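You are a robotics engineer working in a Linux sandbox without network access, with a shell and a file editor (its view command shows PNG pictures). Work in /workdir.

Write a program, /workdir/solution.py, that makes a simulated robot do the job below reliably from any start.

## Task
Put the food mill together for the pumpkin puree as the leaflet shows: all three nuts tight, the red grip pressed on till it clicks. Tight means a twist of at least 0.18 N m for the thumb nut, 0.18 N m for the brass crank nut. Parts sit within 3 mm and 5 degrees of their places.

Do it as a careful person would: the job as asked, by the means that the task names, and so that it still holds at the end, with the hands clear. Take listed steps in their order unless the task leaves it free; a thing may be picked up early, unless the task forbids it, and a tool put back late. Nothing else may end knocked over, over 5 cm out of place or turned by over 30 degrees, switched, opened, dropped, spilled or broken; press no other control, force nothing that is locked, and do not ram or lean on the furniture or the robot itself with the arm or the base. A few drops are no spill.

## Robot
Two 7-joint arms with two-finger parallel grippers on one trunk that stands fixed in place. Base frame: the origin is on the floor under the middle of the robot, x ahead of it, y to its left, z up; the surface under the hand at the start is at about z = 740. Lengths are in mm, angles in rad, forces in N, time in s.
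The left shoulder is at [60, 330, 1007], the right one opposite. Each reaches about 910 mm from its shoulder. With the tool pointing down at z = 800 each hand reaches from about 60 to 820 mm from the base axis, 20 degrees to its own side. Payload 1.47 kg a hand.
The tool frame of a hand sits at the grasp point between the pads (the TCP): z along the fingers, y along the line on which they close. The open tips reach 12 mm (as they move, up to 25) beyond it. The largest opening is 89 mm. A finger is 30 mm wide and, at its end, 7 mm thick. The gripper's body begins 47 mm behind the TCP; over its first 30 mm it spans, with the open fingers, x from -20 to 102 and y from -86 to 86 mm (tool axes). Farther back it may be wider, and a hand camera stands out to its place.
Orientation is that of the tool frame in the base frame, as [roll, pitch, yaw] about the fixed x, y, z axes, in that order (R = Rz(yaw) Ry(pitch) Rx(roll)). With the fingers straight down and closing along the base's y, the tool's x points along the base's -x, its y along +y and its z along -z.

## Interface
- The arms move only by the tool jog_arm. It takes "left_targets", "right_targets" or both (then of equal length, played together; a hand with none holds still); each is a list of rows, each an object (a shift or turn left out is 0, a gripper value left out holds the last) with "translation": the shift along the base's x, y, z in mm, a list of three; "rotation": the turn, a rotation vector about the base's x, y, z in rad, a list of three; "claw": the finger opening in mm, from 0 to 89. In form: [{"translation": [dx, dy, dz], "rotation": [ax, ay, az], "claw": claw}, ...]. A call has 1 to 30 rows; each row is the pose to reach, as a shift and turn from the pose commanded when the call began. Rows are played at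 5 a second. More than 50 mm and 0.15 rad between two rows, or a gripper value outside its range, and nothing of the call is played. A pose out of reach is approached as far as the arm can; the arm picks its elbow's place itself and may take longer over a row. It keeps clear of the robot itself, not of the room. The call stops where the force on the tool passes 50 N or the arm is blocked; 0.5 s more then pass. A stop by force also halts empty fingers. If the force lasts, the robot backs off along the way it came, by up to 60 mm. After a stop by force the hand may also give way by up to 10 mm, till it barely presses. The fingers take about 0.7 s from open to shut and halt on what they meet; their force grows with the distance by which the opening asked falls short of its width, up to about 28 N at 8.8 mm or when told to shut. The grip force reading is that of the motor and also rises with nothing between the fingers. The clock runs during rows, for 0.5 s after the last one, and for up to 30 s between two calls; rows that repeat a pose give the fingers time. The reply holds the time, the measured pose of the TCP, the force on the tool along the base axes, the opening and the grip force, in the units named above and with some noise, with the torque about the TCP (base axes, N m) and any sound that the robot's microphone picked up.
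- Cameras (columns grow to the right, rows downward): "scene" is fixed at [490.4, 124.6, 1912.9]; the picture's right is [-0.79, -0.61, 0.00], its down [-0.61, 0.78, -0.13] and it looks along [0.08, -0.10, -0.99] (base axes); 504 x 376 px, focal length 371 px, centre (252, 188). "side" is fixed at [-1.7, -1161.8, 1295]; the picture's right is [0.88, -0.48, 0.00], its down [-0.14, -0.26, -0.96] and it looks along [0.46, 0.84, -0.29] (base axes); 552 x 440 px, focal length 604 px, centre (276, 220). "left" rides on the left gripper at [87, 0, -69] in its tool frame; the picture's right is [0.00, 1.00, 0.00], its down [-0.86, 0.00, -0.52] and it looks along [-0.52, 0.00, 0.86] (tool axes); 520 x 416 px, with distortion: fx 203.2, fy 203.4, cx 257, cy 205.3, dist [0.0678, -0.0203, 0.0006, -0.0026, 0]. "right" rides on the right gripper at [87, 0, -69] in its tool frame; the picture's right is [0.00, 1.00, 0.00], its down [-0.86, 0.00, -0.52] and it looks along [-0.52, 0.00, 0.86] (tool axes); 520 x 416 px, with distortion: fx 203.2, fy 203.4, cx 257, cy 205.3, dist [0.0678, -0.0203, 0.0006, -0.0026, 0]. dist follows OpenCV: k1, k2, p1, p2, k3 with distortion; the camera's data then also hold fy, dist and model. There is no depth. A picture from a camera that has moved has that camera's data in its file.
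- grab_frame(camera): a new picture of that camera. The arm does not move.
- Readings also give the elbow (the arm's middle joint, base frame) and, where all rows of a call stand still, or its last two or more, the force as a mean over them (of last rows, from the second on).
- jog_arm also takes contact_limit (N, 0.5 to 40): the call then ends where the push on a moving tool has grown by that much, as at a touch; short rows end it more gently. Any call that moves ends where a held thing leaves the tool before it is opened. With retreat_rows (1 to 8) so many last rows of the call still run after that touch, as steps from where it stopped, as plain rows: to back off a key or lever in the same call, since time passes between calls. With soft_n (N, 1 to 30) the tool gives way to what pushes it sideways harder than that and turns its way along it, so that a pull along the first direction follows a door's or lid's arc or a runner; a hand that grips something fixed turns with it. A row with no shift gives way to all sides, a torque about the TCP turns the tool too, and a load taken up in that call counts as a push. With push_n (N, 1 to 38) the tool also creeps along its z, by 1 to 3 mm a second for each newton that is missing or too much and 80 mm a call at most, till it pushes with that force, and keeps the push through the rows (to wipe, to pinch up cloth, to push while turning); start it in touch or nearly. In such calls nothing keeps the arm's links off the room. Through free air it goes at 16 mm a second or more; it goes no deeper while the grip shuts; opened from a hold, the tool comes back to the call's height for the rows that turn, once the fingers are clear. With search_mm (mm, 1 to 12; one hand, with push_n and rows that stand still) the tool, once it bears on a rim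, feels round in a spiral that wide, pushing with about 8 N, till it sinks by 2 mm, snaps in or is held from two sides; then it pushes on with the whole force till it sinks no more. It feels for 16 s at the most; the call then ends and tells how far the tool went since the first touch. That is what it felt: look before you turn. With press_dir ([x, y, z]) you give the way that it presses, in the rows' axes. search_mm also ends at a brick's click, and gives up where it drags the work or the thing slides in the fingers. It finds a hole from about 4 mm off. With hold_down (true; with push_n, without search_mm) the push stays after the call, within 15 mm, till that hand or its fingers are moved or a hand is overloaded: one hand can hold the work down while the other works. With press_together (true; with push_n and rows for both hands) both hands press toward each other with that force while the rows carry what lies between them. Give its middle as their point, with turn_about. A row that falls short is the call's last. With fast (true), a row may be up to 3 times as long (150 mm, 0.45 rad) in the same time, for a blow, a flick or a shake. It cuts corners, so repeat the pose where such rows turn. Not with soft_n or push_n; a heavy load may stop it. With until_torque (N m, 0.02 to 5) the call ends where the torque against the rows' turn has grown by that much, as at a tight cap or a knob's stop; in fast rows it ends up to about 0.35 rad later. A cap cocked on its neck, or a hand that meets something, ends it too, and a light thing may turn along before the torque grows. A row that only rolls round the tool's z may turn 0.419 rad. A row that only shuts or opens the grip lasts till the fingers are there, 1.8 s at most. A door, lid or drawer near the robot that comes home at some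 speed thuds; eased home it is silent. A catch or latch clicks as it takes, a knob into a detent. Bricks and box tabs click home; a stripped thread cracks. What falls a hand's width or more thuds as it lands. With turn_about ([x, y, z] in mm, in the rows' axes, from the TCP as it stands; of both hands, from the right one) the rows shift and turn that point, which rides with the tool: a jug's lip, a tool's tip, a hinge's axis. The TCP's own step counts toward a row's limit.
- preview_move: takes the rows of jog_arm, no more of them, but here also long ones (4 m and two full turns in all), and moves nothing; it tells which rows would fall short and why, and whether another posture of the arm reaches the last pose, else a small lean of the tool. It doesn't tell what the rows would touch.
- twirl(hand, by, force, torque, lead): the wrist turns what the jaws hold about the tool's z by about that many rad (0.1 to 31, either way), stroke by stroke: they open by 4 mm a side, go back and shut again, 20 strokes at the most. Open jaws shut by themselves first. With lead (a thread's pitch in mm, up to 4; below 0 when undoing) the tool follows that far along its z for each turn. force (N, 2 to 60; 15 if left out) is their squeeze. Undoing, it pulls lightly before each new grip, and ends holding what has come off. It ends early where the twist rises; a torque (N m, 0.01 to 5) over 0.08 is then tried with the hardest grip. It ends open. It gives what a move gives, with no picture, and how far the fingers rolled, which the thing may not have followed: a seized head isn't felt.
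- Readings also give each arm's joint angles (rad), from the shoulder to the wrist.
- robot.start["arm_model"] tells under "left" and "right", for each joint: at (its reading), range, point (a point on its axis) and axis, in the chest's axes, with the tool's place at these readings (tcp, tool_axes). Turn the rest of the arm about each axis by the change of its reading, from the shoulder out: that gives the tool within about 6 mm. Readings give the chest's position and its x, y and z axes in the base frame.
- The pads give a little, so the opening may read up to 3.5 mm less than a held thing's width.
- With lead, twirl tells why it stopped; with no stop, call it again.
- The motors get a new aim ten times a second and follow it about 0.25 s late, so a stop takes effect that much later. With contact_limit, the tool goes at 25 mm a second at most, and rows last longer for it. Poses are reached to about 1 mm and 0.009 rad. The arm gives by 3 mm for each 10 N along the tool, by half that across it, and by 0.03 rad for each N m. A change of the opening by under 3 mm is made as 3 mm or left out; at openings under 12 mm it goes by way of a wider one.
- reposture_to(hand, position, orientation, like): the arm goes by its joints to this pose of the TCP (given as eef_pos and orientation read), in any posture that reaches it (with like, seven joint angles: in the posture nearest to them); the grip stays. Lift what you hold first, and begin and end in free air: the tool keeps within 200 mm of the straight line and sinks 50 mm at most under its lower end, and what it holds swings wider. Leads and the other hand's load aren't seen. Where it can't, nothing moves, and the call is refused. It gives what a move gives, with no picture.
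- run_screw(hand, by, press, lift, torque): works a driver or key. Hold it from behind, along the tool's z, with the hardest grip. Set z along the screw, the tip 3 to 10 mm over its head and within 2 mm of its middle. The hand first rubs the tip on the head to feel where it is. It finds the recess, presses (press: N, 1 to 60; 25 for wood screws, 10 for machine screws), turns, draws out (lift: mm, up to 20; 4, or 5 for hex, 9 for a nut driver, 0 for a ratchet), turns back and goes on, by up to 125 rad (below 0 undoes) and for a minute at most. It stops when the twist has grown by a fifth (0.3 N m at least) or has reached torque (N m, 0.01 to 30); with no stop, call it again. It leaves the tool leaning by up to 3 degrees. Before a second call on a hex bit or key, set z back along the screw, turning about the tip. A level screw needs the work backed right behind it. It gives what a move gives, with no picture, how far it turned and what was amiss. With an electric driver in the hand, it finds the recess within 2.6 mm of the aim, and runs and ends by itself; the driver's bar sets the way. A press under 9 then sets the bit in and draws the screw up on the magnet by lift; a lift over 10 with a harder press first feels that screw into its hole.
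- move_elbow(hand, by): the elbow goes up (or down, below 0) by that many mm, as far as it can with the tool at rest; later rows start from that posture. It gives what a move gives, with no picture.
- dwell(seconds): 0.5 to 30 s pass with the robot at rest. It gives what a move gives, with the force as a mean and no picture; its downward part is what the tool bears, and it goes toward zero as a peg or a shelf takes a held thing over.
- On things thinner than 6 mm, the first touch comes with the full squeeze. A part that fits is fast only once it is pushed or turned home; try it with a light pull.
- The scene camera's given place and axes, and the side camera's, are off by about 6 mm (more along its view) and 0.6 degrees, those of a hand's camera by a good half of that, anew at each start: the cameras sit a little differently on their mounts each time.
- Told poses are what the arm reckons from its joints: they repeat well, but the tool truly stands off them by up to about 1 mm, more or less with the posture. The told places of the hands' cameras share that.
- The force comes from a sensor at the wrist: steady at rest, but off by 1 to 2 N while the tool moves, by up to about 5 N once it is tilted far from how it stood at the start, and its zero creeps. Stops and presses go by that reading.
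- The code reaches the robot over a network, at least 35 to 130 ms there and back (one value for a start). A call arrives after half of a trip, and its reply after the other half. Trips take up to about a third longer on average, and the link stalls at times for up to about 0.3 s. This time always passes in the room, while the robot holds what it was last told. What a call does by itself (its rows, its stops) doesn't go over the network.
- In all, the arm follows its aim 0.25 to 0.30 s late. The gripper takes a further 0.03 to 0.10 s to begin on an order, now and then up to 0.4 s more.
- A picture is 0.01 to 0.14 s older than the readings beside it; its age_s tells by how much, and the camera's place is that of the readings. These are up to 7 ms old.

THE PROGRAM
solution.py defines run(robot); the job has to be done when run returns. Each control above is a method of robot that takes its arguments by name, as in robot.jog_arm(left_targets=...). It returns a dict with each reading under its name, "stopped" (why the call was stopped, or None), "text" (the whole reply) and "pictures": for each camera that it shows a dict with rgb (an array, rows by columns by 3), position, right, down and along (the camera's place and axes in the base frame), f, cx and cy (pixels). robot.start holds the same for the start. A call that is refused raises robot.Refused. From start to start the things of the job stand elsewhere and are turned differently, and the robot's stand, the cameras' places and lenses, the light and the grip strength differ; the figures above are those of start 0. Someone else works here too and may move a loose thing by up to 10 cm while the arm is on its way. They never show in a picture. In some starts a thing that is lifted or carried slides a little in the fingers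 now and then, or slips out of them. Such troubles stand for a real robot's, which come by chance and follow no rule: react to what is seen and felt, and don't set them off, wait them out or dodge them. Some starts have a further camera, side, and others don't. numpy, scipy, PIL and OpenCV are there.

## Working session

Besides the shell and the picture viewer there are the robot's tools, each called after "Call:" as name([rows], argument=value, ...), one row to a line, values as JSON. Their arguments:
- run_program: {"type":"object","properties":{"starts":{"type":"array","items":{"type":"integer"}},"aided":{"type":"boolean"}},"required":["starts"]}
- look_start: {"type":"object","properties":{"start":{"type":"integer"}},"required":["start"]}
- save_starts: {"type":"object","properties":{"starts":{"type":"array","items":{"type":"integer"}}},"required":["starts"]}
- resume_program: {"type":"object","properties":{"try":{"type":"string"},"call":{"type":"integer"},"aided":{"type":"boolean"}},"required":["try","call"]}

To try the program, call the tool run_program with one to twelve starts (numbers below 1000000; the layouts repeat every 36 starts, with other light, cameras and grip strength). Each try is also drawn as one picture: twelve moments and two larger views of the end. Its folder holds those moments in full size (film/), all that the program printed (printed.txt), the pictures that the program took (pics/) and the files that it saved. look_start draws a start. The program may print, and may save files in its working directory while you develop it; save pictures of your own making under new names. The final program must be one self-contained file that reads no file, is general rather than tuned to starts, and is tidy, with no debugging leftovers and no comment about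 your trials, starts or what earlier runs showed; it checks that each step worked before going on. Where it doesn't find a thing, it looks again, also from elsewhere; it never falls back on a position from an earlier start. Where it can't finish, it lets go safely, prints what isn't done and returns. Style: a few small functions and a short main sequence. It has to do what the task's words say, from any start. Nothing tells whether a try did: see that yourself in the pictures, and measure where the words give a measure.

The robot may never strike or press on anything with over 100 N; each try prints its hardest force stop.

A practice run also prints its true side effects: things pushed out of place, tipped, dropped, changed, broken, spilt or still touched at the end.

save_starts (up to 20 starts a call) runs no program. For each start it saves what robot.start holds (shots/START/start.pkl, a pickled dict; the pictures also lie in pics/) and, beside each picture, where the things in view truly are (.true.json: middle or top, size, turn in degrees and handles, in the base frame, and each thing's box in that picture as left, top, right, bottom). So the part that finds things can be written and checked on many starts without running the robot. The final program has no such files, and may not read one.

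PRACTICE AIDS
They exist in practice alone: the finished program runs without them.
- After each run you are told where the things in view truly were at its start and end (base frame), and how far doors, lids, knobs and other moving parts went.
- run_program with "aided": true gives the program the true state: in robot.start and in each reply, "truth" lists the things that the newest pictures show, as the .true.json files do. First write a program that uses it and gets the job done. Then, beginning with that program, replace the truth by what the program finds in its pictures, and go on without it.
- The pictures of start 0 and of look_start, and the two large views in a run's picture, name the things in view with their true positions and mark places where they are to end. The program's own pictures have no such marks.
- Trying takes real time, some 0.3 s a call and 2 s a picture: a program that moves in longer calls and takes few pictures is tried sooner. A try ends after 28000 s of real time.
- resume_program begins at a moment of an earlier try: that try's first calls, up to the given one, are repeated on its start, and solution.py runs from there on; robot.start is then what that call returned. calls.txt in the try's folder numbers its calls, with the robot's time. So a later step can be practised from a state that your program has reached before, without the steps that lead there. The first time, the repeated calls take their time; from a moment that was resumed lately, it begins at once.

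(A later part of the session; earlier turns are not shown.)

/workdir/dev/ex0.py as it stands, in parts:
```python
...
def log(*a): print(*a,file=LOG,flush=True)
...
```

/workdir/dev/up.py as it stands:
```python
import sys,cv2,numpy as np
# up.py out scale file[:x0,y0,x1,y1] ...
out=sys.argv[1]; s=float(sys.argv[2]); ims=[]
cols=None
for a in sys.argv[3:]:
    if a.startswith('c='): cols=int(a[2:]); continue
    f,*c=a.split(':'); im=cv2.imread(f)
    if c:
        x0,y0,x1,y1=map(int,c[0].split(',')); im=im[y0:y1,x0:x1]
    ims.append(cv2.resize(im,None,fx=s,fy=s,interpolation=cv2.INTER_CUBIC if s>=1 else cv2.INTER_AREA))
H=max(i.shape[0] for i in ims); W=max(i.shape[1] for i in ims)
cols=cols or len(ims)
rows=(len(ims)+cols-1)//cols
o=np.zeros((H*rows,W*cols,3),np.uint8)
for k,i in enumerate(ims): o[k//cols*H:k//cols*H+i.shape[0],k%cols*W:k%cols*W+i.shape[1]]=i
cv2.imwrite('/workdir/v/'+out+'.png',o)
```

View /workdir/v/a.png

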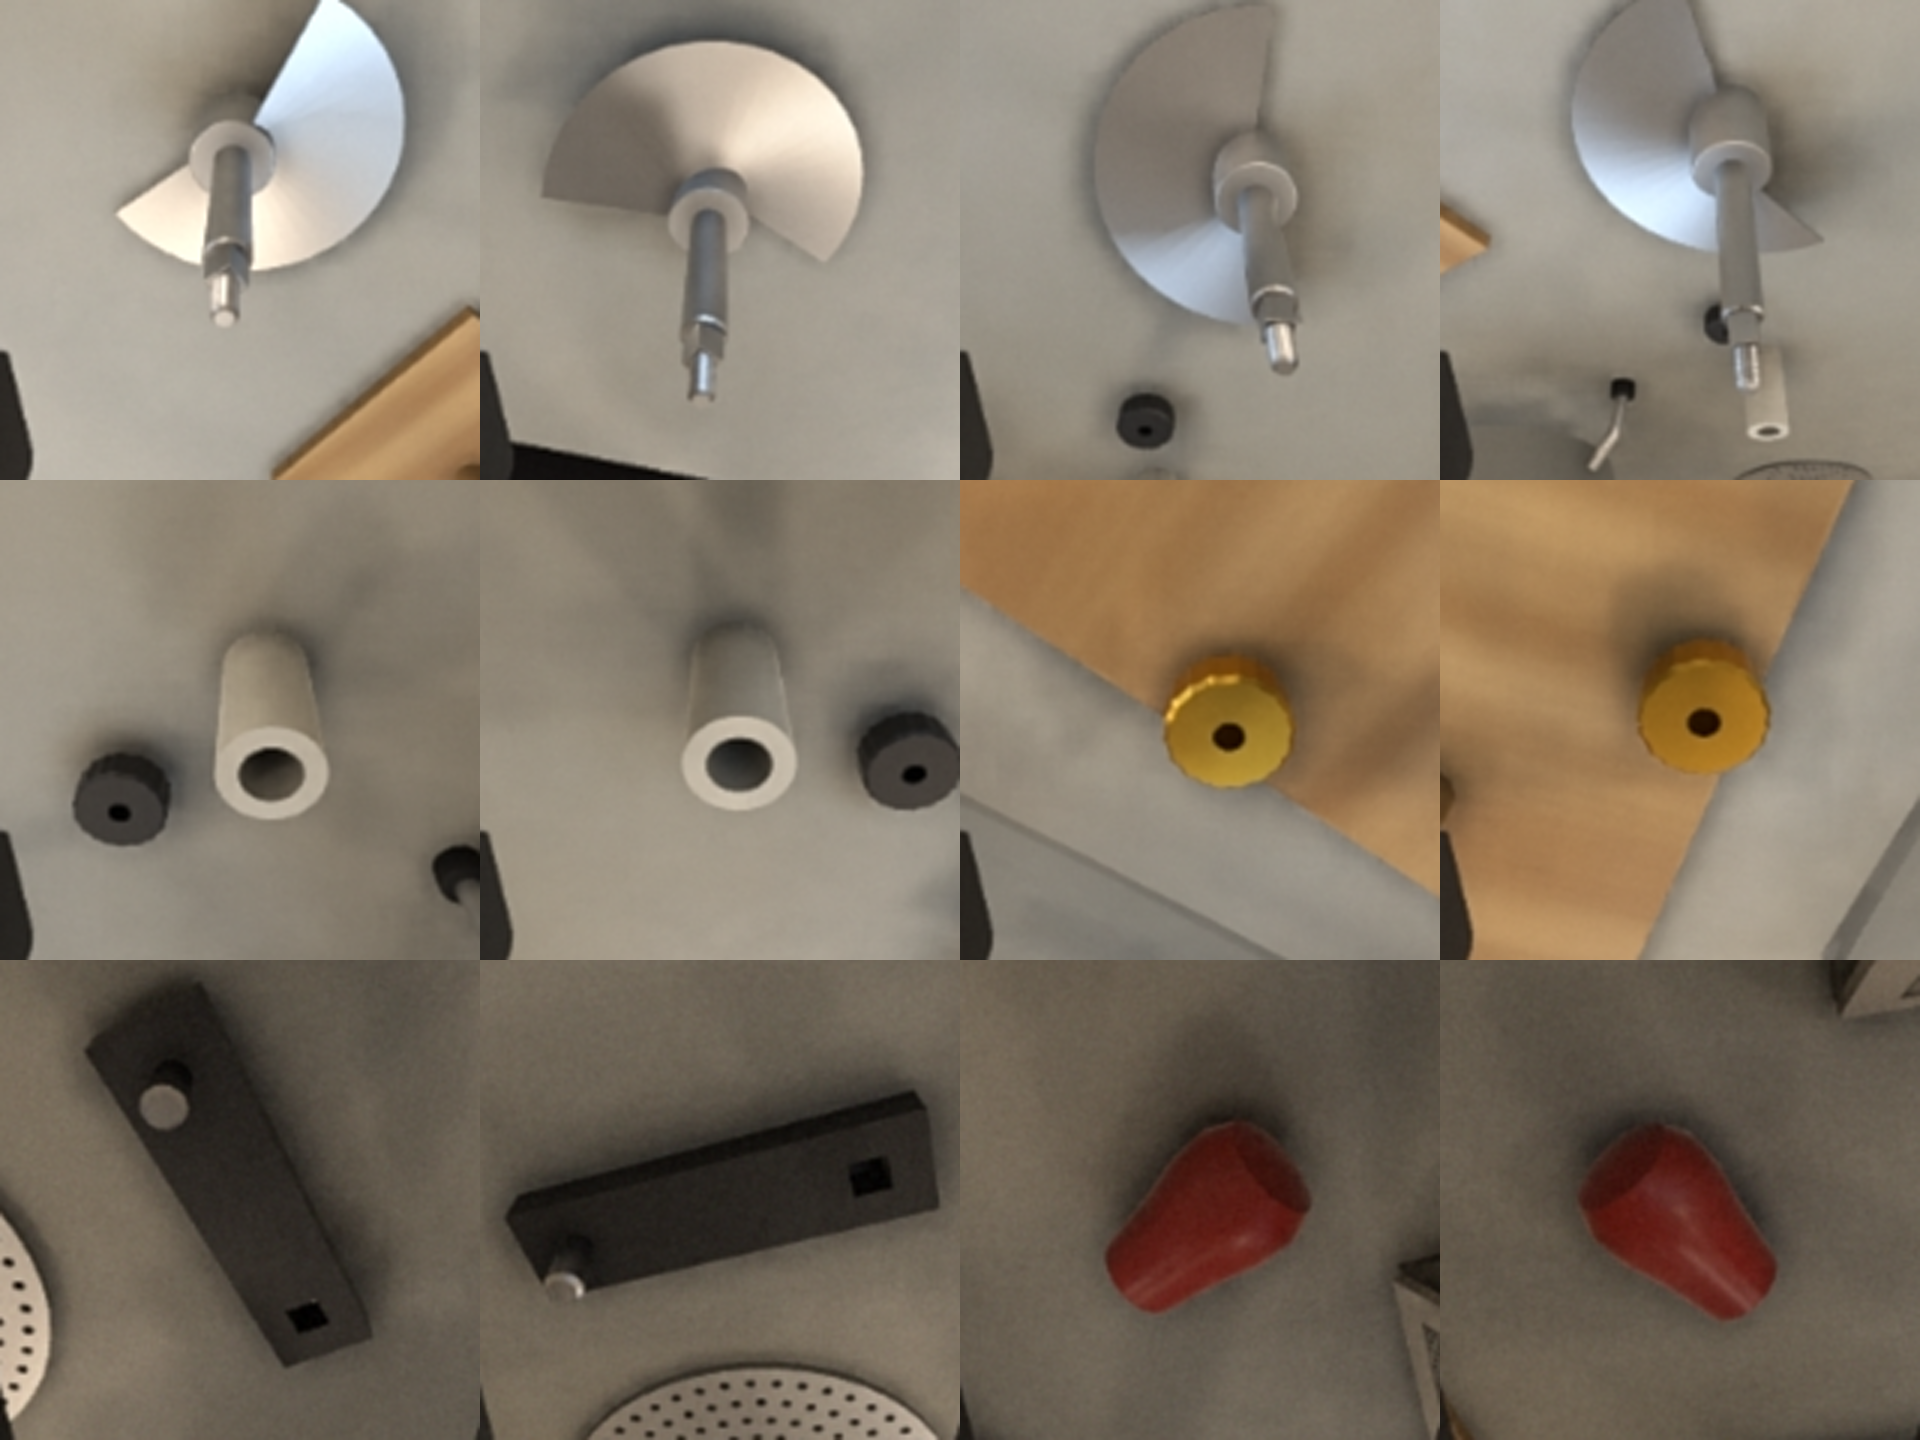

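```bash
cd /workdir/runs/006_start36; C=60,30,460,330; python3 ../../dev/up.py a 1.55 c=3 bowl{0,1,2,3,4,5}.png:$C dis0.png:$C bar0.png:$C bar1.png:$C
```

```text
(no output)
```

View /workdir/v/a.png

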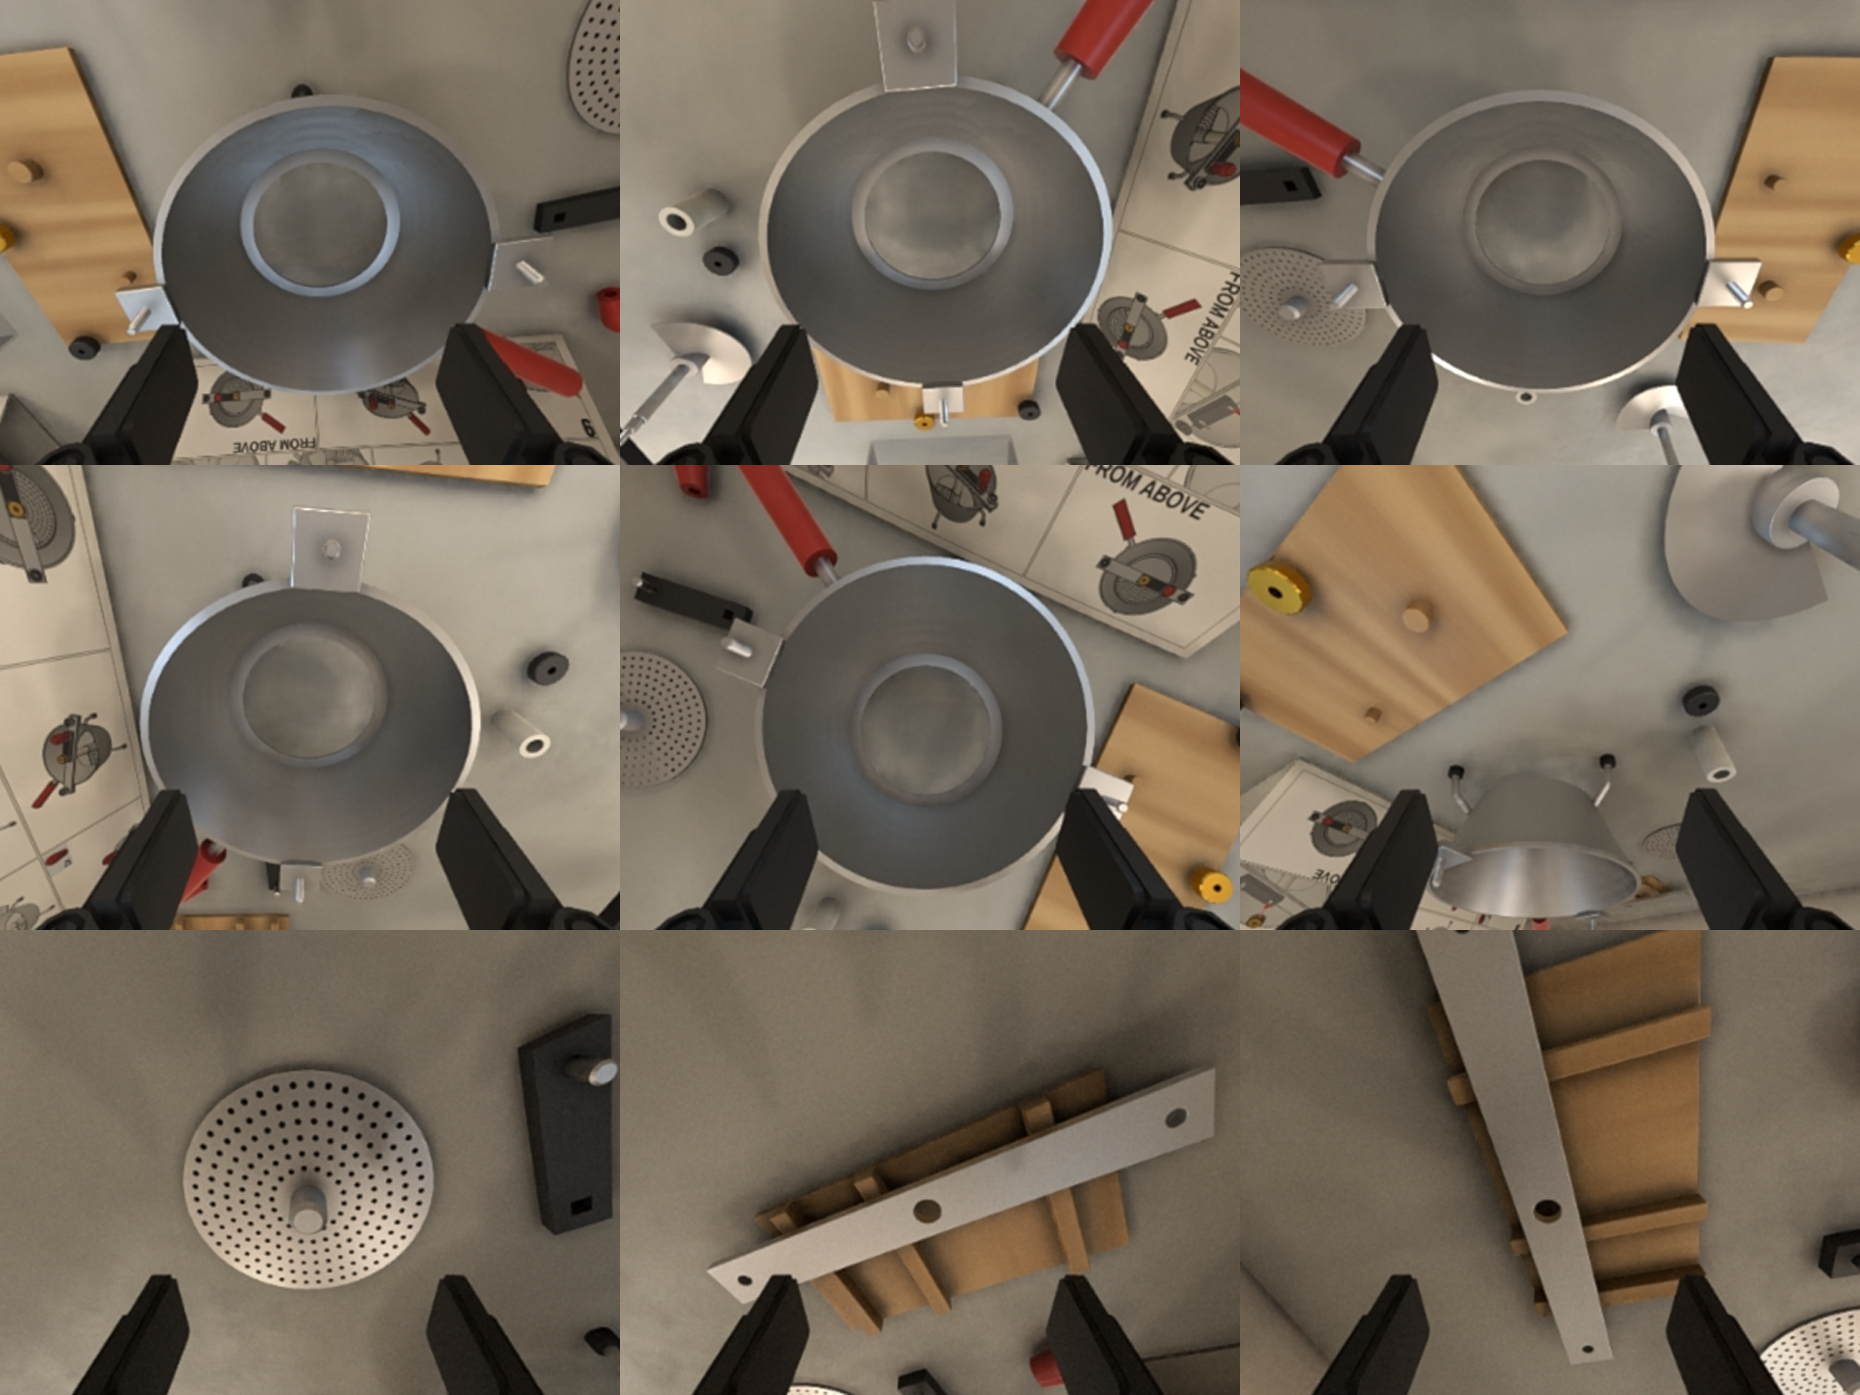

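```bash
cd /workdir; cat > dev/vis0.py <<'E'
import numpy as np, cv2, pickle
from scipy.spatial.transform import Rotation as Rot
np.set_printoptions(precision=2,suppress=True,linewidth=200)
def rv(v): return Rot.from_rotvec(v).as_matrix()
def rz(a): return rv([0,0,a])
def T(p=(0,0,0),R=np.eye(3)):
    M=np.eye(4); M[:3,:3]=R; M[:3,3]=p; return M
def ap(M,P): return P@M[:3,:3].T+M[:3,3]
inv=np.linalg.inv
class View:
    def __init__(s,pic):
        s.rgb=pic['rgb']; s.k=pic; s.cam=pic.get('cam')
        R=np.array([pic['right'],pic['down'],pic['along']]).T
        s.told=T(pic['position'],Rot.from_matrix(R).as_matrix()); s.fix=np.eye(4)
        s.img=np.log(cv2.GaussianBlur(s.rgb.astype(np.float32),(0,0),0.7)+25)
    @property
    def M(s): return s.told@s.fix
    def project(s,P):
        q=ap(inv(s.M),P); z=np.maximum(q[...,2],1); x,y=q[...,0]/z,q[...,1]/z
        k1,k2,p1,p2,_=s.k.get('dist',[0]*5); r=np.minimum(x*x+y*y,3); g=1+k1*r+k2*r*r
        return np.stack([(x*g+2*p1*x*y+p2*(r+2*x*x))*s.k['f']+s.k['cx'],(y*g+2*p2*x*y+p1*(r+2*y*y))*s.k.get('fy',s.k['f'])+s.k['cy']],-1)
    def ray(s,uv):
        K=np.array([[s.k['f'],0,s.k['cx']],[0,s.k.get('fy',s.k['f']),s.k['cy']],[0,0,1]])
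        x=cv2.undistortPoints(np.array(uv,float).reshape(-1,1,2),K,np.array(s.k.get('dist',[0.]*5)))[:,0]
        d=np.c_[x,np.ones(len(x))]@s.M[:3,:3].T
        return d/np.linalg.norm(d,axis=1)[:,None]
    def at(s,uv,z):
        d=s.ray(uv); c=s.M[:3,3]; return c+d*((z-c[2])/d[:,2])[:,None]
def cone(z0,z1,r0,r1=None,x=0,y=0,hole=False,rims=(0,1),n=40,side=True): return dict(k='c',z=(z0,z1),r=(r0,r0 if r1 is None else r1),c=np.array([x,y,0.]),hole=hole,rims=rims,n=n,side=side)
def box(x0,x1,y0,y1,z0,z1,hole=False,n=(20,8,2)): return dict(k='b',lo=np.array([x0,y0,z0],float),hi=np.array([x1,y1,z1],float),hole=hole,n=n)
def curve(P): return dict(k='p',P=np.array(P,float),hole=False)
def edges(shape,eye):
    Ps,Ts=[],[]
    for q in shape:
        if q['k']=='c':
            a=np.arange(q['n'])*2*np.pi/q['n']; u=np.c_[np.cos(a),np.sin(a),0*a]
            for i in q['rims']:
                Ps.append(q['c']+u*q['r'][i]+[0,0,q['z'][i]]); Ts.append(np.cross([0,0,1],u))
            if not q['hole'] and q['side']:
                e=eye-q['c']; sl=(q['r'][1]-q['r'][0])/(q['z'][1]-q['z'][0])
                c=np.clip((q['r'][0]+sl*(e[2]-q['z'][0]))/np.hypot(*e[:2]),-1,1)
                for sg in(-1,1):
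                    b=np.arctan2(e[1],e[0])+sg*np.arccos(c); u=np.array([np.cos(b),np.sin(b),0])
                    A,B=[q['c']+u*q['r'][i]+[0,0,q['z'][i]] for i in(0,1)]
                    t=np.linspace(.15,.85,8)[:,None]; Ps.append(A+(B-A)*t); Ts.append((B-A)+0*t)
        elif q['k']=='b':
            for ax in range(3):
                o=[i for i in range(3) if i!=ax]; t=(np.arange(q['n'][ax])+1)/(q['n'][ax]+1)
                for a in('lo','hi'):
                    for b in('lo','hi'):
                        P=np.zeros((len(t),3)); P[:,ax]=q['lo'][ax]+t*(q['hi'][ax]-q['lo'][ax]); P[:,o[0]]=q[a][o[0]]; P[:,o[1]]=q[b][o[1]]
                        Ps.append(P); Ts.append(np.eye(3)[ax]+0*P)
        else:
            Ps.append((q['P'][1:]+q['P'][:-1])/2); Ts.append(np.diff(q['P'],axis=0))
    P,Tn=np.vstack(Ps),np.vstack(Ts)
    return P,Tn/np.linalg.norm(Tn,axis=1)[:,None]
def inside(shape,P):
    out=np.zeros(P.shape[:-1],bool)
    for q in shape:
        m=0.15 if q['hole'] else -0.15
        if q['k']=='c':
            w=(P[...,2]>q['z'][0]-abs(m))&(P[...,2]<q['z'][1]+m)&(np.hypot(P[...,0]-q['c'][0],P[...,1]-q['c'][1])<np.interp(P[...,2],q['z'],q['r'])+m)
        elif q['k']=='b': w=((P>q['lo']-m)&(P<q['hi']+m)).all(-1)
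        else: continue
        out=out&~w if q['hole'] else out|w
    return out
STEPS=np.geomspace(0.8,150,36)
def visible(shape,P,eye):
    d=eye-P; d/=np.linalg.norm(d,axis=1)[:,None]
    return ~inside(shape,P[:,None]+d[:,None]*STEPS[:,None]).any(1)
def measure(v,P,Tn,reach):
    u=v.project(P); t=v.project(P+Tn*.1)-u; t/=np.linalg.norm(t,axis=1)[:,None]+1e-9; n=np.c_[-t[:,1],t[:,0]]
    s=np.arange(-reach-1,reach+1.01,.5)
    g=0
    for o in(-1,0,1):
        q=(u[:,None]+t[:,None]*o+n[:,None]*s[:,None]).astype(np.float32)
        g=g+cv2.remap(v.img,q[...,0],q[...,1],cv2.INTER_CUBIC,borderMode=cv2.BORDER_REPLICATE)/3
    g=np.linalg.norm(g[:,2:]-g[:,:-2],axis=2); s=s[1:-1]
    pk=(g[:,1:-1]>=g[:,:-2])&(g[:,1:-1]>g[:,2:])
    sc=np.where(pk,np.sqrt(g[:,1:-1])*np.exp(-.5*(s[1:-1]/(reach*.7))**2),0); i=sc.argmax(1)+1; r=np.arange(len(P))
    a,b,c=g[r,i-1],g[r,i],g[r,i+1]
    off=s[i]+.25*np.clip((a-c)/np.minimum(a-2*b+c,-1e-6),-1,1)
    h,w=v.rgb.shape[:2]
    wt=(sc.max(1)>0)*np.clip((b-.02)/.08,0,1)*((u>3)&(u<[w-4,h-4])).all(1)
    return u,n,off,wt
def fitall(objs,views,calib=True,sched=(8,6,4,3,2,2,1.5,1.5),verbose=True):
    """objs: dict(make(dims)->shape,dims,free dims,M,dof mask,views)"""
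    cams=sorted({v.cam for v in views.values()})
    for reach in sched:
        nv=sum(6+len(o['free']) for o in objs)+6*len(cams); H=np.eye(nv)*1e-3; bb=np.zeros(nv); k=0; st=[]
        for o in objs:
            sh=o['make'](**o['dims']); M=o['M']; o['k']=k; ee=[]
            for nm in o['views']:
                v=views[nm]; eye=ap(inv(M),v.M[:3,3]); P,Tn=edges(sh,eye); m=visible(sh,P,eye)
                W=ap(M,P[m]); u,n,off,w=measure(v,W,Tn[m]@M[:3,:3].T,reach)
                w=w*np.maximum(1-(off/(reach*1.0))**2,0)**2
                g=np.stack([((v.project(W+e*.01)-u)*n).sum(1)*100 for e in np.eye(3)],1)
                J=np.zeros((len(W),nv)); J[:,k:k+3]=g; J[:,k+3:k+6]=np.cross(W-M[:3,3],g)/100
                for j,d in enumerate(o['free']):
                    P2,_=edges(o['make'](**{**o['dims'],d:o['dims'][d]+.01}),eye); J[:,k+6+j]=(((P2-P)[m]@M[:3,:3].T)*g).sum(1)*100
                c=nv-6*len(cams)+6*cams.index(v.cam)
                J[:,c:c+3]=-g@v.M[:3,:3]; J[:,c+3:c+6]=-np.cross(W-v.M[:3,3],g)@v.M[:3,:3]/100
                H+=J.T@(J*w[:,None]); bb+=J.T@(w*off); ee.append((np.sqrt((w*off**2).sum()/w.sum()),w.mean()))
            for j in range(6):
                if not o['dof'][j]: H[k+j,k+j]+=1e9
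            for j in range(len(o['free'])): H[k+6+j,k+6+j]+=1
            o['ee']=np.array(ee); k+=6+len(o['free'])
        for j in range(k,nv): H[j,j]+=1 if calib else 1e9
        x=np.linalg.solve(H,bb)
        for o in objs:
            k=o['k']; o['M']=T(o['M'][:3,3]+x[k:k+3],rv(x[k+3:k+6]/100)@o['M'][:3,:3])
            for j,d in enumerate(o['free']): o['dims'][d]+=x[k+6+j]
        for v in views.values():
            c=nv-6*len(cams)+6*cams.index(v.cam); v.fix=v.fix@T(x[c:c+3],rv(x[c+3:c+6]/100))
    if verbose:
        for o in objs: print(o['name'],o['M'][:3,3],Rot.from_matrix(o['M'][:3,:3]).as_euler('xyz',degrees=True),{d:round(float(o['dims'][d]),2) for d in o['free']},o['ee'].mean(0))
        for c in cams:
            f=[v for v in views.values() if v.cam==c][0].fix; print(c,f[:3,3],np.degrees(Rot.from_matrix(f[:3,:3]).as_rotvec()))
def overlay(v,sh,M,size=None,out=480):
    eye=ap(inv(M),v.M[:3,3]); P,_=edges(sh,eye); u=v.project(ap(M,P[visible(sh,P,eye)]))
    c=(u.min(0)+u.max(0))/2; size=size or np.ptp(u,axis=0).max()+24; s=out/size
    A=np.array([[s,0,out/2-c[0]*s],[0,s,out/2-c[1]*s]]); im=cv2.warpAffine(v.rgb[...,::-1].copy(),A,(out,out),flags=cv2.INTER_CUBIC)
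    for q in u*s+A[:,2]: cv2.circle(im,tuple(np.round(q*8).astype(int)),9,(0,255,0),-1,cv2.LINE_AA,3)
    return im
def sheet(ims,cols,name='a'):
    ims=list(ims)+[ims[0]*0]*(-len(ims)%cols)
    cv2.imwrite(f'/workdir/v/{name}.png',np.vstack([np.hstack(ims[i:i+cols]) for i in range(0,len(ims),cols)]))
def tri(views,obs):
    A=np.zeros((3,3)); b=np.zeros(3)
    for nm,uv in obs.items():
        d=views[nm].ray(uv)[0]; Q=np.eye(3)-np.outer(d,d); A+=Q; b+=Q@views[nm].M[:3,3]
    return np.linalg.solve(A,b)
E
cat > dev/m1.py <<'E'
from vis0 import *
S=pickle.load(open('/workdir/runs/006_start36/shots.pkl','rb')); V={k:View(p) for k,p in S.items()}
def B(i,x,y): return ((x-620*(i%3))/1.55+60,(y-465*(i//3))/1.55+30)
def C(i,x,y): return ((x-480*(i%4))/3+177,(y-480*(i//4))/3+125)
print('stud R tip',tri(V,{'bowl0':B(0,131,330),'bowl1':B(1,946,421),'bowl2':B(2,1749,304),'bowl3':B(3,333,548)}))
print('stud L tip',tri(V,{'bowl0':B(0,538,277),'bowl1':B(1,915,36),'bowl2':B(2,1338,301),'bowl3':B(3,300,898)}))
print('tab R',tri(V,{'bowl0':B(0,116,291),'bowl2':B(2,1749,306),'bowl3':B(3,369,512)}),tri(V,{'bowl2':B(2,1759,262),'bowl3':B(3,293,508)}))
print('bottom',tri(V,{'bowl0':B(0,321,224),'bowl1':B(1,933,217),'bowl2':B(2,1543,222),'bowl3':B(3,309,698)}))
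print('handle',tri(V,{'bowl1':B(1,1075,66),'bowl2':B(2,1350,161),'bowl4':B(4,822,561)}))
print('foot',tri(V,{'bowl0':B(0,302,92),'bowl5':B(5,1608,761)}),V['bowl5'].at([B(5,1608,761),B(5,1456,772)],745))
print('pad tip',tri(V,{'pad0':C(0,225,317),'pad1':C(1,702,394),'pad2':C(2,1284,366),'pad3':C(3,1748,384)}))
print('pad hub',tri(V,{'pad0':C(0,232,158),'pad1':C(1,708,218),'pad2':C(2,1257,197),'pad3':C(3,1732,168)}))
print('pad sh',tri(V,{'pad0':C(0,227,258),'pad1':C(1,705,337),'pad2':C(2,1276,306),'pad3':C(3,1743,319)}))
print('blade hi',tri(V,{'pad0':C(0,117,214),'pad1':C(1,826,262),'pad3':C(3,1824,240)}))
print('blade lo',tri(V,{'pad1':C(1,542,196),'pad2':C(2,1275,8)}))
print('disc pin',V['dis0'].at([B(6,308,1220)],761))
print('bar',V['bar0'].at([B(7,745,1280),B(7,927,1211),B(7,1176,1118)],761))
print('crank',V['cra1'].at([C(9,870,1177)],749),V['cra1'].at([C(9,564,1290)],765))
E
cd dev; python3 m1.py
```

```text
stud R tip [ 617.68 -168.46  866.39]
stud L tip [614.22  47.68 863.15]
tab R [ 601.53 -181.25  848.94] [ 629.52 -181.95  848.69]
bottom [616.26 -59.93 755.27]
handle [684.53  31.58 837.49]
foot [520.38 -55.41 742.72] [[ 518.71  -58.11  745.  ]
 [ 658.21 -136.15  745.  ]]
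pad tip [ 353.53 -200.24  844.53]
pad hub [ 353.79 -199.58  764.69]
pad sh [ 353.24 -200.08  824.33]
blade hi [ 341.76 -218.58  803.02]
blade lo [ 325.32 -192.22  706.25]
disc pin [[524.64 177.41 761.  ]]
bar [[599.08 351.72 761.  ]
 [704.66 357.03 761.  ]
 [811.26 362.03 761.  ]]
crank [[636.84 137.79 749.  ]] [[632.31 203.5  765.  ]]
```

```bash
cd /workdir/dev; cat > m2.py <<'E'
from vis0 import *
S=pickle.load(open('/workdir/runs/006_start36/shots.pkl','rb')); V={k:View(p) for k,p in S.items()}
for k,v in V.items():
    if v.cam=='right': v.fix=T(np.array([[0,1,0],[-.856,0,-.517],[-.517,0,.856]])@[0,0,-4])
def bowl(rim,ro,ri,zl,rl,rh,sx,tz,tx,tw,sr,sz,t0,ha,hz,h0,h1,hr):
    u=np.array([np.cos(ha/100),np.sin(ha/100),0])
    return [cone(zl,rim,rl+2,ro,rims=(1,),n=80,side=False),cone(zl,rim,rl,ri,hole=True,n=80),cone(zl-4,zl,rh,hole=True,rims=(1,),n=60),
      box(t0,tx,-tw,tw,tz-3,tz,n=(8,8,0)),box(-tx,-t0,-tw,tw,tz-3,tz,n=(8,8,0)),cone(tz,sz,sr,x=sx,rims=(1,),n=12),cone(tz,sz,sr,x=-sx,rims=(1,),n=12)]
def pad(hr,hz,sr,sz,q,qz,tr,R,a0,a1,z0,z1):
    t=np.linspace(0,1,50); a=(a0+(a1-a0)*t)/100; P=np.c_[R*np.cos(a),R*np.sin(a),z0+(z1-z0)*t]
    e=lambda p:np.linspace([p[0]*hr/R,p[1]*hr/R,p[2]],p,10)
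    return [cone(0,hz,hr),cone(hz,sz,sr,rims=(1,),n=20),box(-q,q,-q,q,sz,qz,n=(3,3,4)),cone(qz,108,tr,rims=(1,),n=12),curve(P),curve(e(P[0])),curve(e(P[-1]))]
def tube(r,h,ri,z0): return [cone(z0,h,r),cone(z0-1,h,ri,hole=True,rims=(1,),n=20)]
def disc(r,t,pr): return [cone(0,t,r,n=80,rims=(1,),side=False),cone(t,21,pr,n=20,rims=(1,))]
def bar(l,w,hx,hr,cr): return [box(-l,l,-w,w,0,6,n=(40,6,0))]+[cone(-1,6,r,x=x,hole=True,rims=(1,),n=20) for x,r in[(-hx,hr),(0,cr),(hx,hr)]]
def crank(x0,x1,w,t,q,px,pr): return [box(x0,x1,-w,w,0,t),box(-q,q,-q,q,-1,t,hole=True,n=(4,4,0)),cone(t,25,pr,x=px,n=20,rims=(1,))]
def O(name,make,dims,p,yaw,views,fixed=(),dof=(1,1,0,0,0,1)): return dict(name=name,make=make,dims=dims,free=[d for d in dims if d not in fixed],M=T(p,rz(np.radians(yaw))),dof=dof,views=views)
rnd=(1,1,0,0,0,0)
objs=[O('bowl',bowl,dict(rim=110,ro=88,ri=84,zl=25,rl=60,rh=52,sx=108,tz=113,tx=122,tw=14,sr=2.5,sz=131,t0=86,ha=250,hz=100,h0=1,h1=1,hr=1),[616,-60,740],-89,['bowl%d'%i for i in range(5)],('ha','hz','h0','h1','hr')),
O('pad',pad,dict(hr=13,hz=29,sr=6,sz=88,q=4,qz=96,tr=3,R=55,a0=-220,a1=-10,z0=1,z1=22),[353.5,-200,740],-109,['pad%d'%i for i in range(4)]),
O('sle',tube,dict(r=11,h=47,ri=6.4,z0=0),[433,-41,740],0,['sle%d'%i for i in range(3)],('h','z0'),rnd),
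O('bra',tube,dict(r=13,h=15,ri=3,z0=3),[588,-327,748],0,['bra%d'%i for i in range(3)],('h',),rnd),
O('thu',tube,dict(r=13,h=15,ri=2.7,z0=3),[423,-93,740],0,['sle%d'%i for i in range(3)],('h',),rnd),
O('dis',disc,dict(r=60.5,t=3,pr=6),[525,180,740],0,['dis%d'%i for i in range(3)],(),rnd),
O('bar',bar,dict(l=119,w=14,hx=106,hr=3.5,cr=7),[705,360,755],3,['bar%d'%i for i in range(3)]),
O('cra',crank,dict(x0=-12,x1=79,w=12,t=9,q=4.3,px=66,pr=4),[642,136,740],95,['cra%d'%i for i in range(3)])]
if __name__=='__main__':
    fitall(objs[2:],V); fitall(objs,V,sched=(10,8,8,6,6,4,4,3,2,2,2))
    sheet([overlay(V[o['views'][j]],o['make'](**o['dims']),o['M'],out=400) for o,js in zip(objs,[(0,1,4),(0,1,3),(0,),(0,),(0,),(0,),(0,),(1,)]) for j in js],4)
    pickle.dump({k:v.fix for k,v in V.items()},open('fix36.pkl','wb'))
E
python3 m2.py
```

```text
sle [433.72 -40.96 740.  ] [-0. -0. -0.] {'r': 9.69, 'ri': 6.54} [0.51 0.26]
bra [ 589.38 -327.16  748.  ] [-0. -0.  0.] {'r': 12.02, 'ri': 3.0, 'z0': 2.4} [0.48 0.43]
thu [422.64 -92.48 740.  ] [ 0. -0. -0.] {'r': 12.7, 'ri': 2.24, 'z0': 5.0} [0.42 0.72]
dis [524.58 179.84 740.  ] [-0.  0. -0.] {'r': 61.91, 't': 0.46, 'pr': 7.68} [0.45 0.46]
bar [705.72 361.57 755.  ] [ 0.   -0.    1.55] {'l': 119.28, 'w': 14.19, 'hx': 106.56, 'hr': 3.33, 'cr': 6.24} [0.32 0.8 ]
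cra [642.17 134.13 740.  ] [ 0.    0.   93.43] {'x0': -10.13, 'x1': 84.1, 'w': 13.44, 't': 6.1, 'q': 3.02, 'px': 69.72, 'pr': 4.01} [0.48 0.48]
left [ 1.45 -2.75 -2.57] [ 0.4  -0.85  1.03]
right [ 2.12  2.98 -1.7 ] [ 0.37 -2.34  1.26]
bowl [615.98 -60.37 740.  ] [  0.     0.   -89.57] {'rim': 108.86, 'ro': 91.46, 'ri': 91.46, 'zl': 31.89, 'rl': 52.49, 'rh': 52.21, 'sx': 102.76, 'tz': 112.71, 'tx': 118.27, 'tw': 14.51, 'sr': 0.07, 'sz': 132.02, 't0': 90.78} [0.52 0.71]
pad [ 354.78 -200.57  740.  ] [   0.     -0.   -104.54] {'hr': 13.32, 'hz': 29.69, 'sr': 5.7, 'sz': 87.39, 'q': 3.64, 'qz': 97.09, 'tr': 2.2, 'R': 57.69, 'a0': -219.82, 'a1': -6.5, 'z0': 3.62, 'z1': 4.05} [0.51 0.5 ]
sle [435.09 -40.52 740.  ] [-0.  0.  0.] {'r': 6.18, 'ri': 6.16} [0.3  0.54]
bra [ 590.3  -327.79  748.  ] [-0. -0. -0.] {'r': 12.07, 'ri': 2.91, 'z0': 3.54} [0.5  0.81]
thu [424.65 -92.19 740.  ] [ 0. -0.  0.] {'r': 12.44, 'ri': 2.58, 'z0': 5.22} [0.37 0.91]
dis [525.15 181.47 740.  ] [-0.  0. -0.] {'r': 62.25, 't': 3.17, 'pr': 9.2} [0.31 0.77]
bar [705.72 361.64 755.  ] [ 0.   -0.    3.29] {'l': 122.48, 'w': 14.58, 'hx': 109.23, 'hr': 3.57, 'cr': 6.41} [0.33 0.88]
cra [642.98 136.38 740.  ] [ 0.    0.   95.34] {'x0': -12.62, 'x1': 82.13, 'w': 12.36, 't': 9.78, 'q': 3.52, 'px': 68.98, 'pr': 4.17} [0.47 0.78]
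left [-1.05 -2.92 -6.68] [ 0.38  0.03 -0.45]
right [-3.37  1.87  0.2 ] [-0.05 -0.21  0.08]
```

View /workdir/v/a.png

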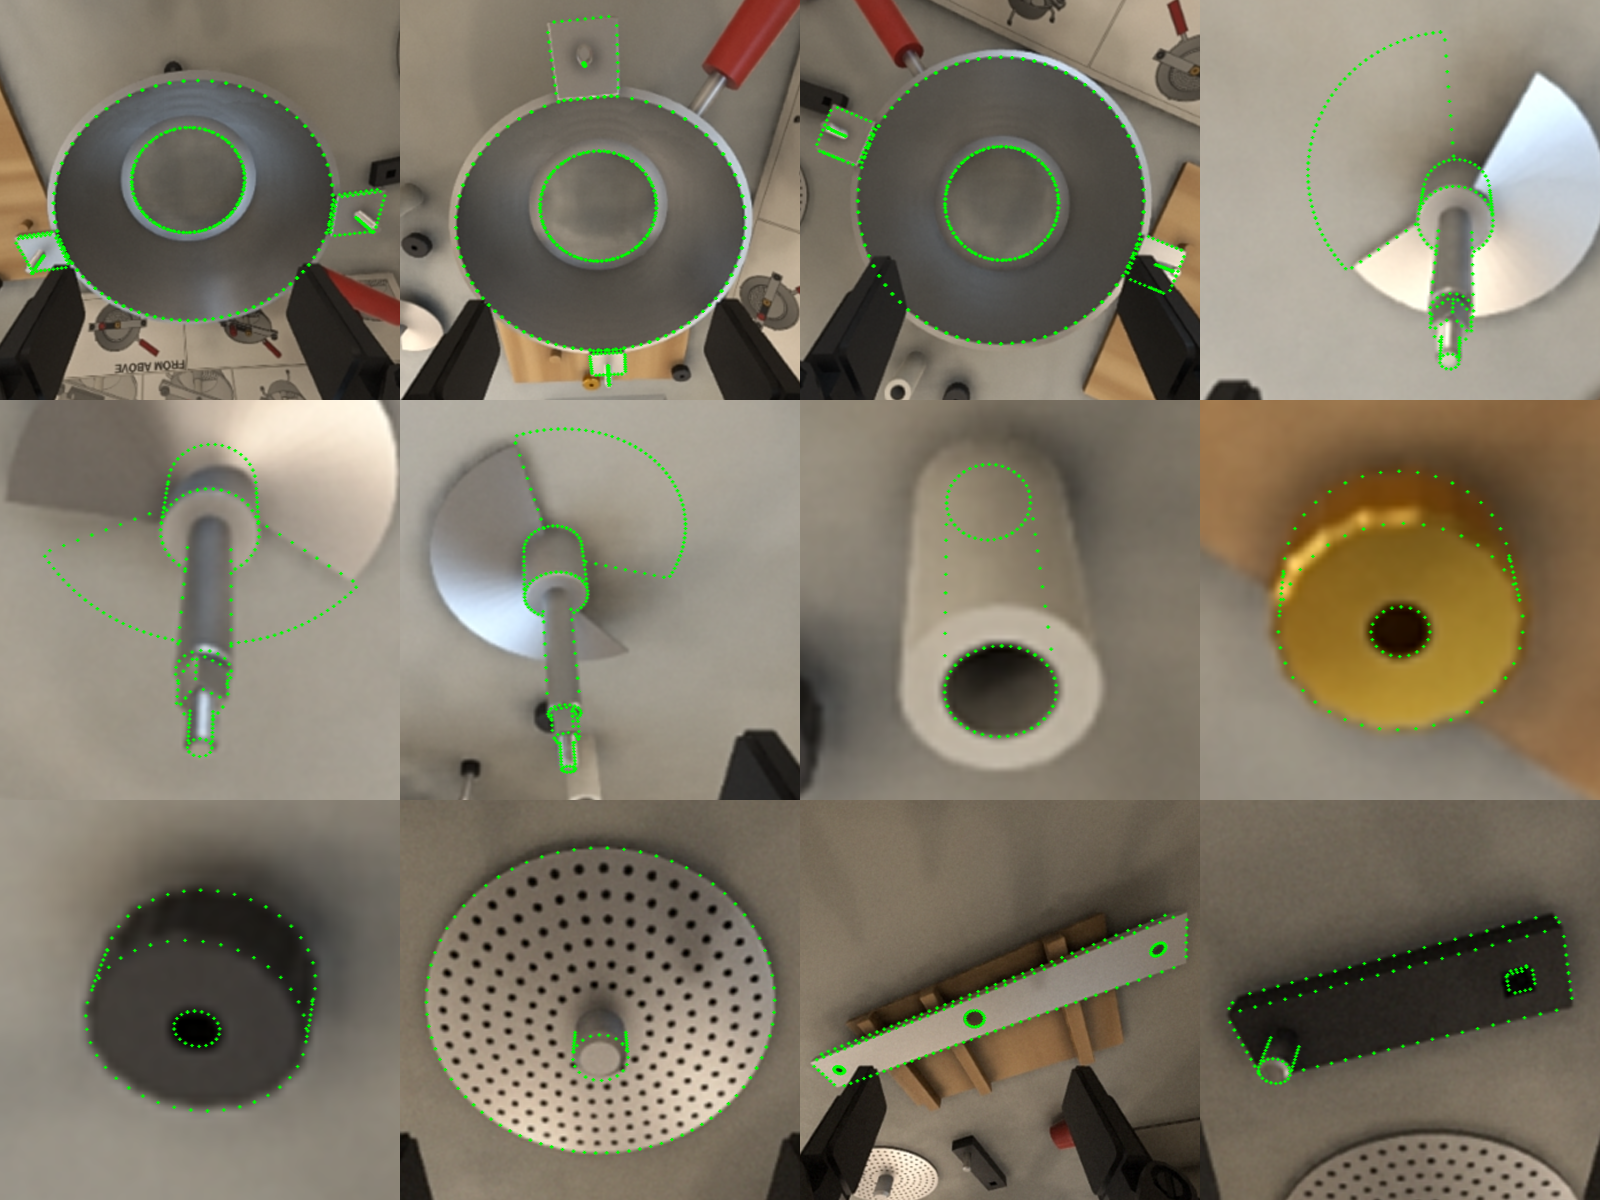

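```bash
cd /workdir/dev; cat > m3.py <<'E'
from m2 import *
for k,f in pickle.load(open('fix36.pkl','rb')).items(): V[k].fix=f
def C(i,x,y): return ((x-480*(i%4))/3+177,(y-480*(i//4))/3+125)
Mp=T([354.8,-200.6,740],rz(np.radians(-109)))
for o in [{'pad0':C(0,117,214),'pad2':C(2,1300,322),'pad3':C(3,1824,240)},{'pad1':C(1,542,196),'pad0':C(0,117,214),'pad3':C(3,1824,240)},{'pad1':C(1,826,262),'pad2':C(2,1275,8)}]:
    p=ap(inv(Mp),tri(V,o)); print(p,np.hypot(*p[:2]),np.degrees(np.arctan2(p[1],p[0])))
objs=[O('bowl',bowl,dict(rim=109,ro=96,ri=91.4,zl=32,rl=61,rh=52.3,sx=106,tz=113,tx=120,tw=15,sr=2.5,sz=131,t0=91,ha=250,hz=100,h0=1,h1=1,hr=1),[616,-60.4,740],-89.6,['bowl%d'%i for i in range(5)],('ha','hz','h0','h1','hr','sr')),
O('sle',tube,dict(r=11,h=47,ri=6.2,z0=0),[435,-40.5,740],0,['sle%d'%i for i in range(3)],('h','z0'),rnd),
O('bra',tube,dict(r=12.5,h=15,ri=3,z0=3),[590,-327.8,748],0,['bra%d'%i for i in range(3)],('h',),rnd),
O('thu',tube,dict(r=12.5,h=15,ri=2.7,z0=3),[424.6,-92,740],0,['sle%d'%i for i in range(3)],('h',),rnd),
O('dis',disc,dict(r=60.5,t=3,pr=7),[525,181,740],0,['dis%d'%i for i in range(3)],('r',),rnd),
O('bar',bar,dict(l=119,w=14,hx=106,hr=3.5,cr=6.3),[705.7,361.6,755],3.3,['bar%d'%i for i in range(3)],('l',)),
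O('cra',crank,dict(x0=-12,x1=79,w=12,t=9,q=4,px=67,pr=4),[643,136.4,740],95.3,['cra%d'%i for i in range(3)])]
for v in V.values():
    if v.cam=='left': v.fix=T([-1,-1,-3],v.fix[:3,:3])
fitall(objs,V,sched=(4,4,3,3,3,3,2,2,2,2))
pickle.dump({k:v.fix for k,v in V.items()},open('fix36b.pkl','wb'))
E
python3 m3.py
```

```text
[  7.83 -18.67  82.75] 20.24392657810753 -67.23714035029627
[-14.1  -18.05  65.08] 22.904680217522277 -128.00434092307646
[54.08  1.16  7.22] 54.09055079370669 1.2326938126867812
bowl [615.97 -60.4  740.  ] [  0.     0.   -89.87] {'rim': 109.22, 'ro': 95.85, 'ri': 91.5, 'zl': 33.07, 'rl': 61.99, 'rh': 52.25, 'sx': 106.39, 'tz': 112.56, 'tx': 118.49, 'tw': 14.94, 'sz': 130.08, 't0': 90.93} [0.44 0.73]
sle [435.13 -40.54 740.  ] [ 0. -0.  0.] {'r': 11.13, 'ri': 6.17} [0.25 0.83]
bra [ 590.28 -327.79  748.  ] [-0.  0.  0.] {'r': 12.06, 'ri': 2.91, 'z0': 3.36} [0.49 0.81]
thu [424.49 -92.25 740.  ] [ 0. -0.  0.] {'r': 12.47, 'ri': 2.63, 'z0': 5.23} [0.38 0.91]
dis [525.14 181.44 740.  ] [-0.  0. -0.] {'t': 3.38, 'pr': 8.9} [0.3  0.77]
bar [705.69 361.62 755.  ] [ 0.   -0.    3.04] {'w': 14.16, 'hx': 106.15, 'hr': 3.47, 'cr': 6.23} [0.33 0.88]
cra [642.67 138.03 740.  ] [ 0.    0.   95.02] {'x0': -12.92, 'x1': 78.09, 'w': 11.92, 't': 10.11, 'q': 3.82, 'px': 66.16, 'pr': 4.04} [0.35 0.84]
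left [-0.65 -2.88 -2.31] [ 0.36 -0.11 -0.23]
right [-3.31  1.84 -0.12] [-0.07 -0.26  0.24]
```

```bash
cd /workdir/dev; cat > m4.py <<'E'
from m2 import *
for k,f in pickle.load(open('fix36b.pkl','rb')).items(): V[k].fix=f
def C(i,x,y): return ((x-480*(i%4))/3+177,(y-480*(i//4))/3+125)
Mp=T([354.8,-200.6,740],rz(np.radians(-109)))
for nm,uv in [('pad0',C(0,117,214)),('pad0',C(0,327,-5)),('pad1',C(1,542,196)),('pad1',C(1,826,262)),('pad2',C(2,1275,8)),('pad3',C(3,1824,240))]:
    for z in (742,752,762):
        p=ap(inv(Mp),V[nm].at([uv],z)[0]); print(nm,z,np.round([np.hypot(*p[:2]),np.degrees(np.arctan2(p[1],p[0]))],1),end=' | ')
    print()
objs=[O('pad',pad,dict(hr=13,hz=29.5,sr=5.7,sz=87.4,q=3.7,qz=97,tr=3,R=55,a0=0,a1=357,z0=2,z1=24),[354.8,-200.6,740],-109,['pad%d'%i for i in range(4)],('a0','tr'))]
fitall(objs,V,calib=False,sched=(6,4,4,3,3,2,2,2))
def grip(r0,r1,z1,r2,z2,r3): return [cone(0,z1,r0,r1,rims=(0,)),cone(z1,z2,r1,r2,rims=()),cone(z2,42,r2,r3,rims=(1,))]
ims=[overlay(V[o['views'][j]],o['make'](**o['dims']),o['M'],out=400) for o in objs for j in range(4)]
for yaw in (-154,):
  for R in [Rot.from_euler('yz',[83,yaw],degrees=True),Rot.from_euler('xz',[83,yaw],degrees=True)]: print(R.as_matrix()[:,2])
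a=V['gri0'].at([C(10,1135,1282),C(10,1275,1175)],753); print(a)
d=a[1]-a[0]; d/=np.linalg.norm(d); d[2]=.12
R=Rot.align_vectors([d],[[0,0,1]])[0].as_matrix()
o=O('gri',grip,dict(r0=9.5,r1=11,z1=14,r2=14,z2=32,r3=10),[0,0,0],0,['gri0','gri1','gri2'],('z1',),(1,1,1,1,1,1)); o['M']=T(np.array([747,210,753])-21*d,R)
fitall([o],V,calib=False,sched=(6,4,4,3,3,2,2,2)); print(o['M'][:3,2],ap(o['M'],np.array([0,0,21])))
ims+=[overlay(V[n],o['make'](**o['dims']),o['M'],out=400) for n in o['views']]
ims+=[cv2.resize(V['sle0'].rgb[180:240,190:250,::-1],(400,400),interpolation=cv2.INTER_CUBIC)]
sheet(ims,4)
E
python3 m4.py
```

```text
pad0 742 [55.5  2.3] | pad0 752 [50.4 -1. ] | pad0 762 [45.5 -5. ] | 
pad0 742 [  52.5 -159.5] | pad0 752 [  53.2 -157.3] | pad0 762 [  54.  -155.2] | 
pad1 742 [  62.2 -139.7] | pad1 752 [  58.8 -144.5] | pad1 762 [  55.8 -149.7] | 
pad1 742 [57.2 -0.3] | pad1 752 [51.8  4.2] | pad1 762 [46.9  9.7] | 
pad2 742 [52.9 -0.5] | pad2 752 [54.6  0.9] | pad2 762 [56.4  2.2] | 
pad3 742 [  87.5 -163.5] | pad3 752 [  75.1 -160.6] | pad3 762 [  63.  -156.5] | 
pad [ 354.67 -200.59  740.  ] [  -0.      0.   -107.78] {'hr': 13.34, 'hz': 29.71, 'sr': 5.71, 'sz': 87.58, 'q': 3.66, 'qz': 97.82, 'R': 55.08, 'a1': 359.56, 'z0': 1.59, 'z1': 27.45} [0.47 0.69]
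left [-0.65 -2.88 -2.31] [ 0.36 -0.11 -0.23]
right [-3.31  1.84 -0.12] [-0.07 -0.26  0.24]
[-0.89 -0.44  0.12]
[-0.44  0.89  0.12]
[[726.88 200.27 753.  ]
 [763.84 214.88 753.  ]]
gri [727.1  200.59 750.66] [-69.72  66.57 -44.87] {'r0': 8.78, 'r1': 10.72, 'r2': 13.73, 'z2': 33.25, 'r3': 10.5} [0.41 0.81]
left [-0.65 -2.88 -2.31] [ 0.36 -0.11 -0.23]
right [-3.31  1.84 -0.12] [-0.07 -0.26  0.24]
[0.89 0.44 0.14] [745.73 209.84 753.56]
```

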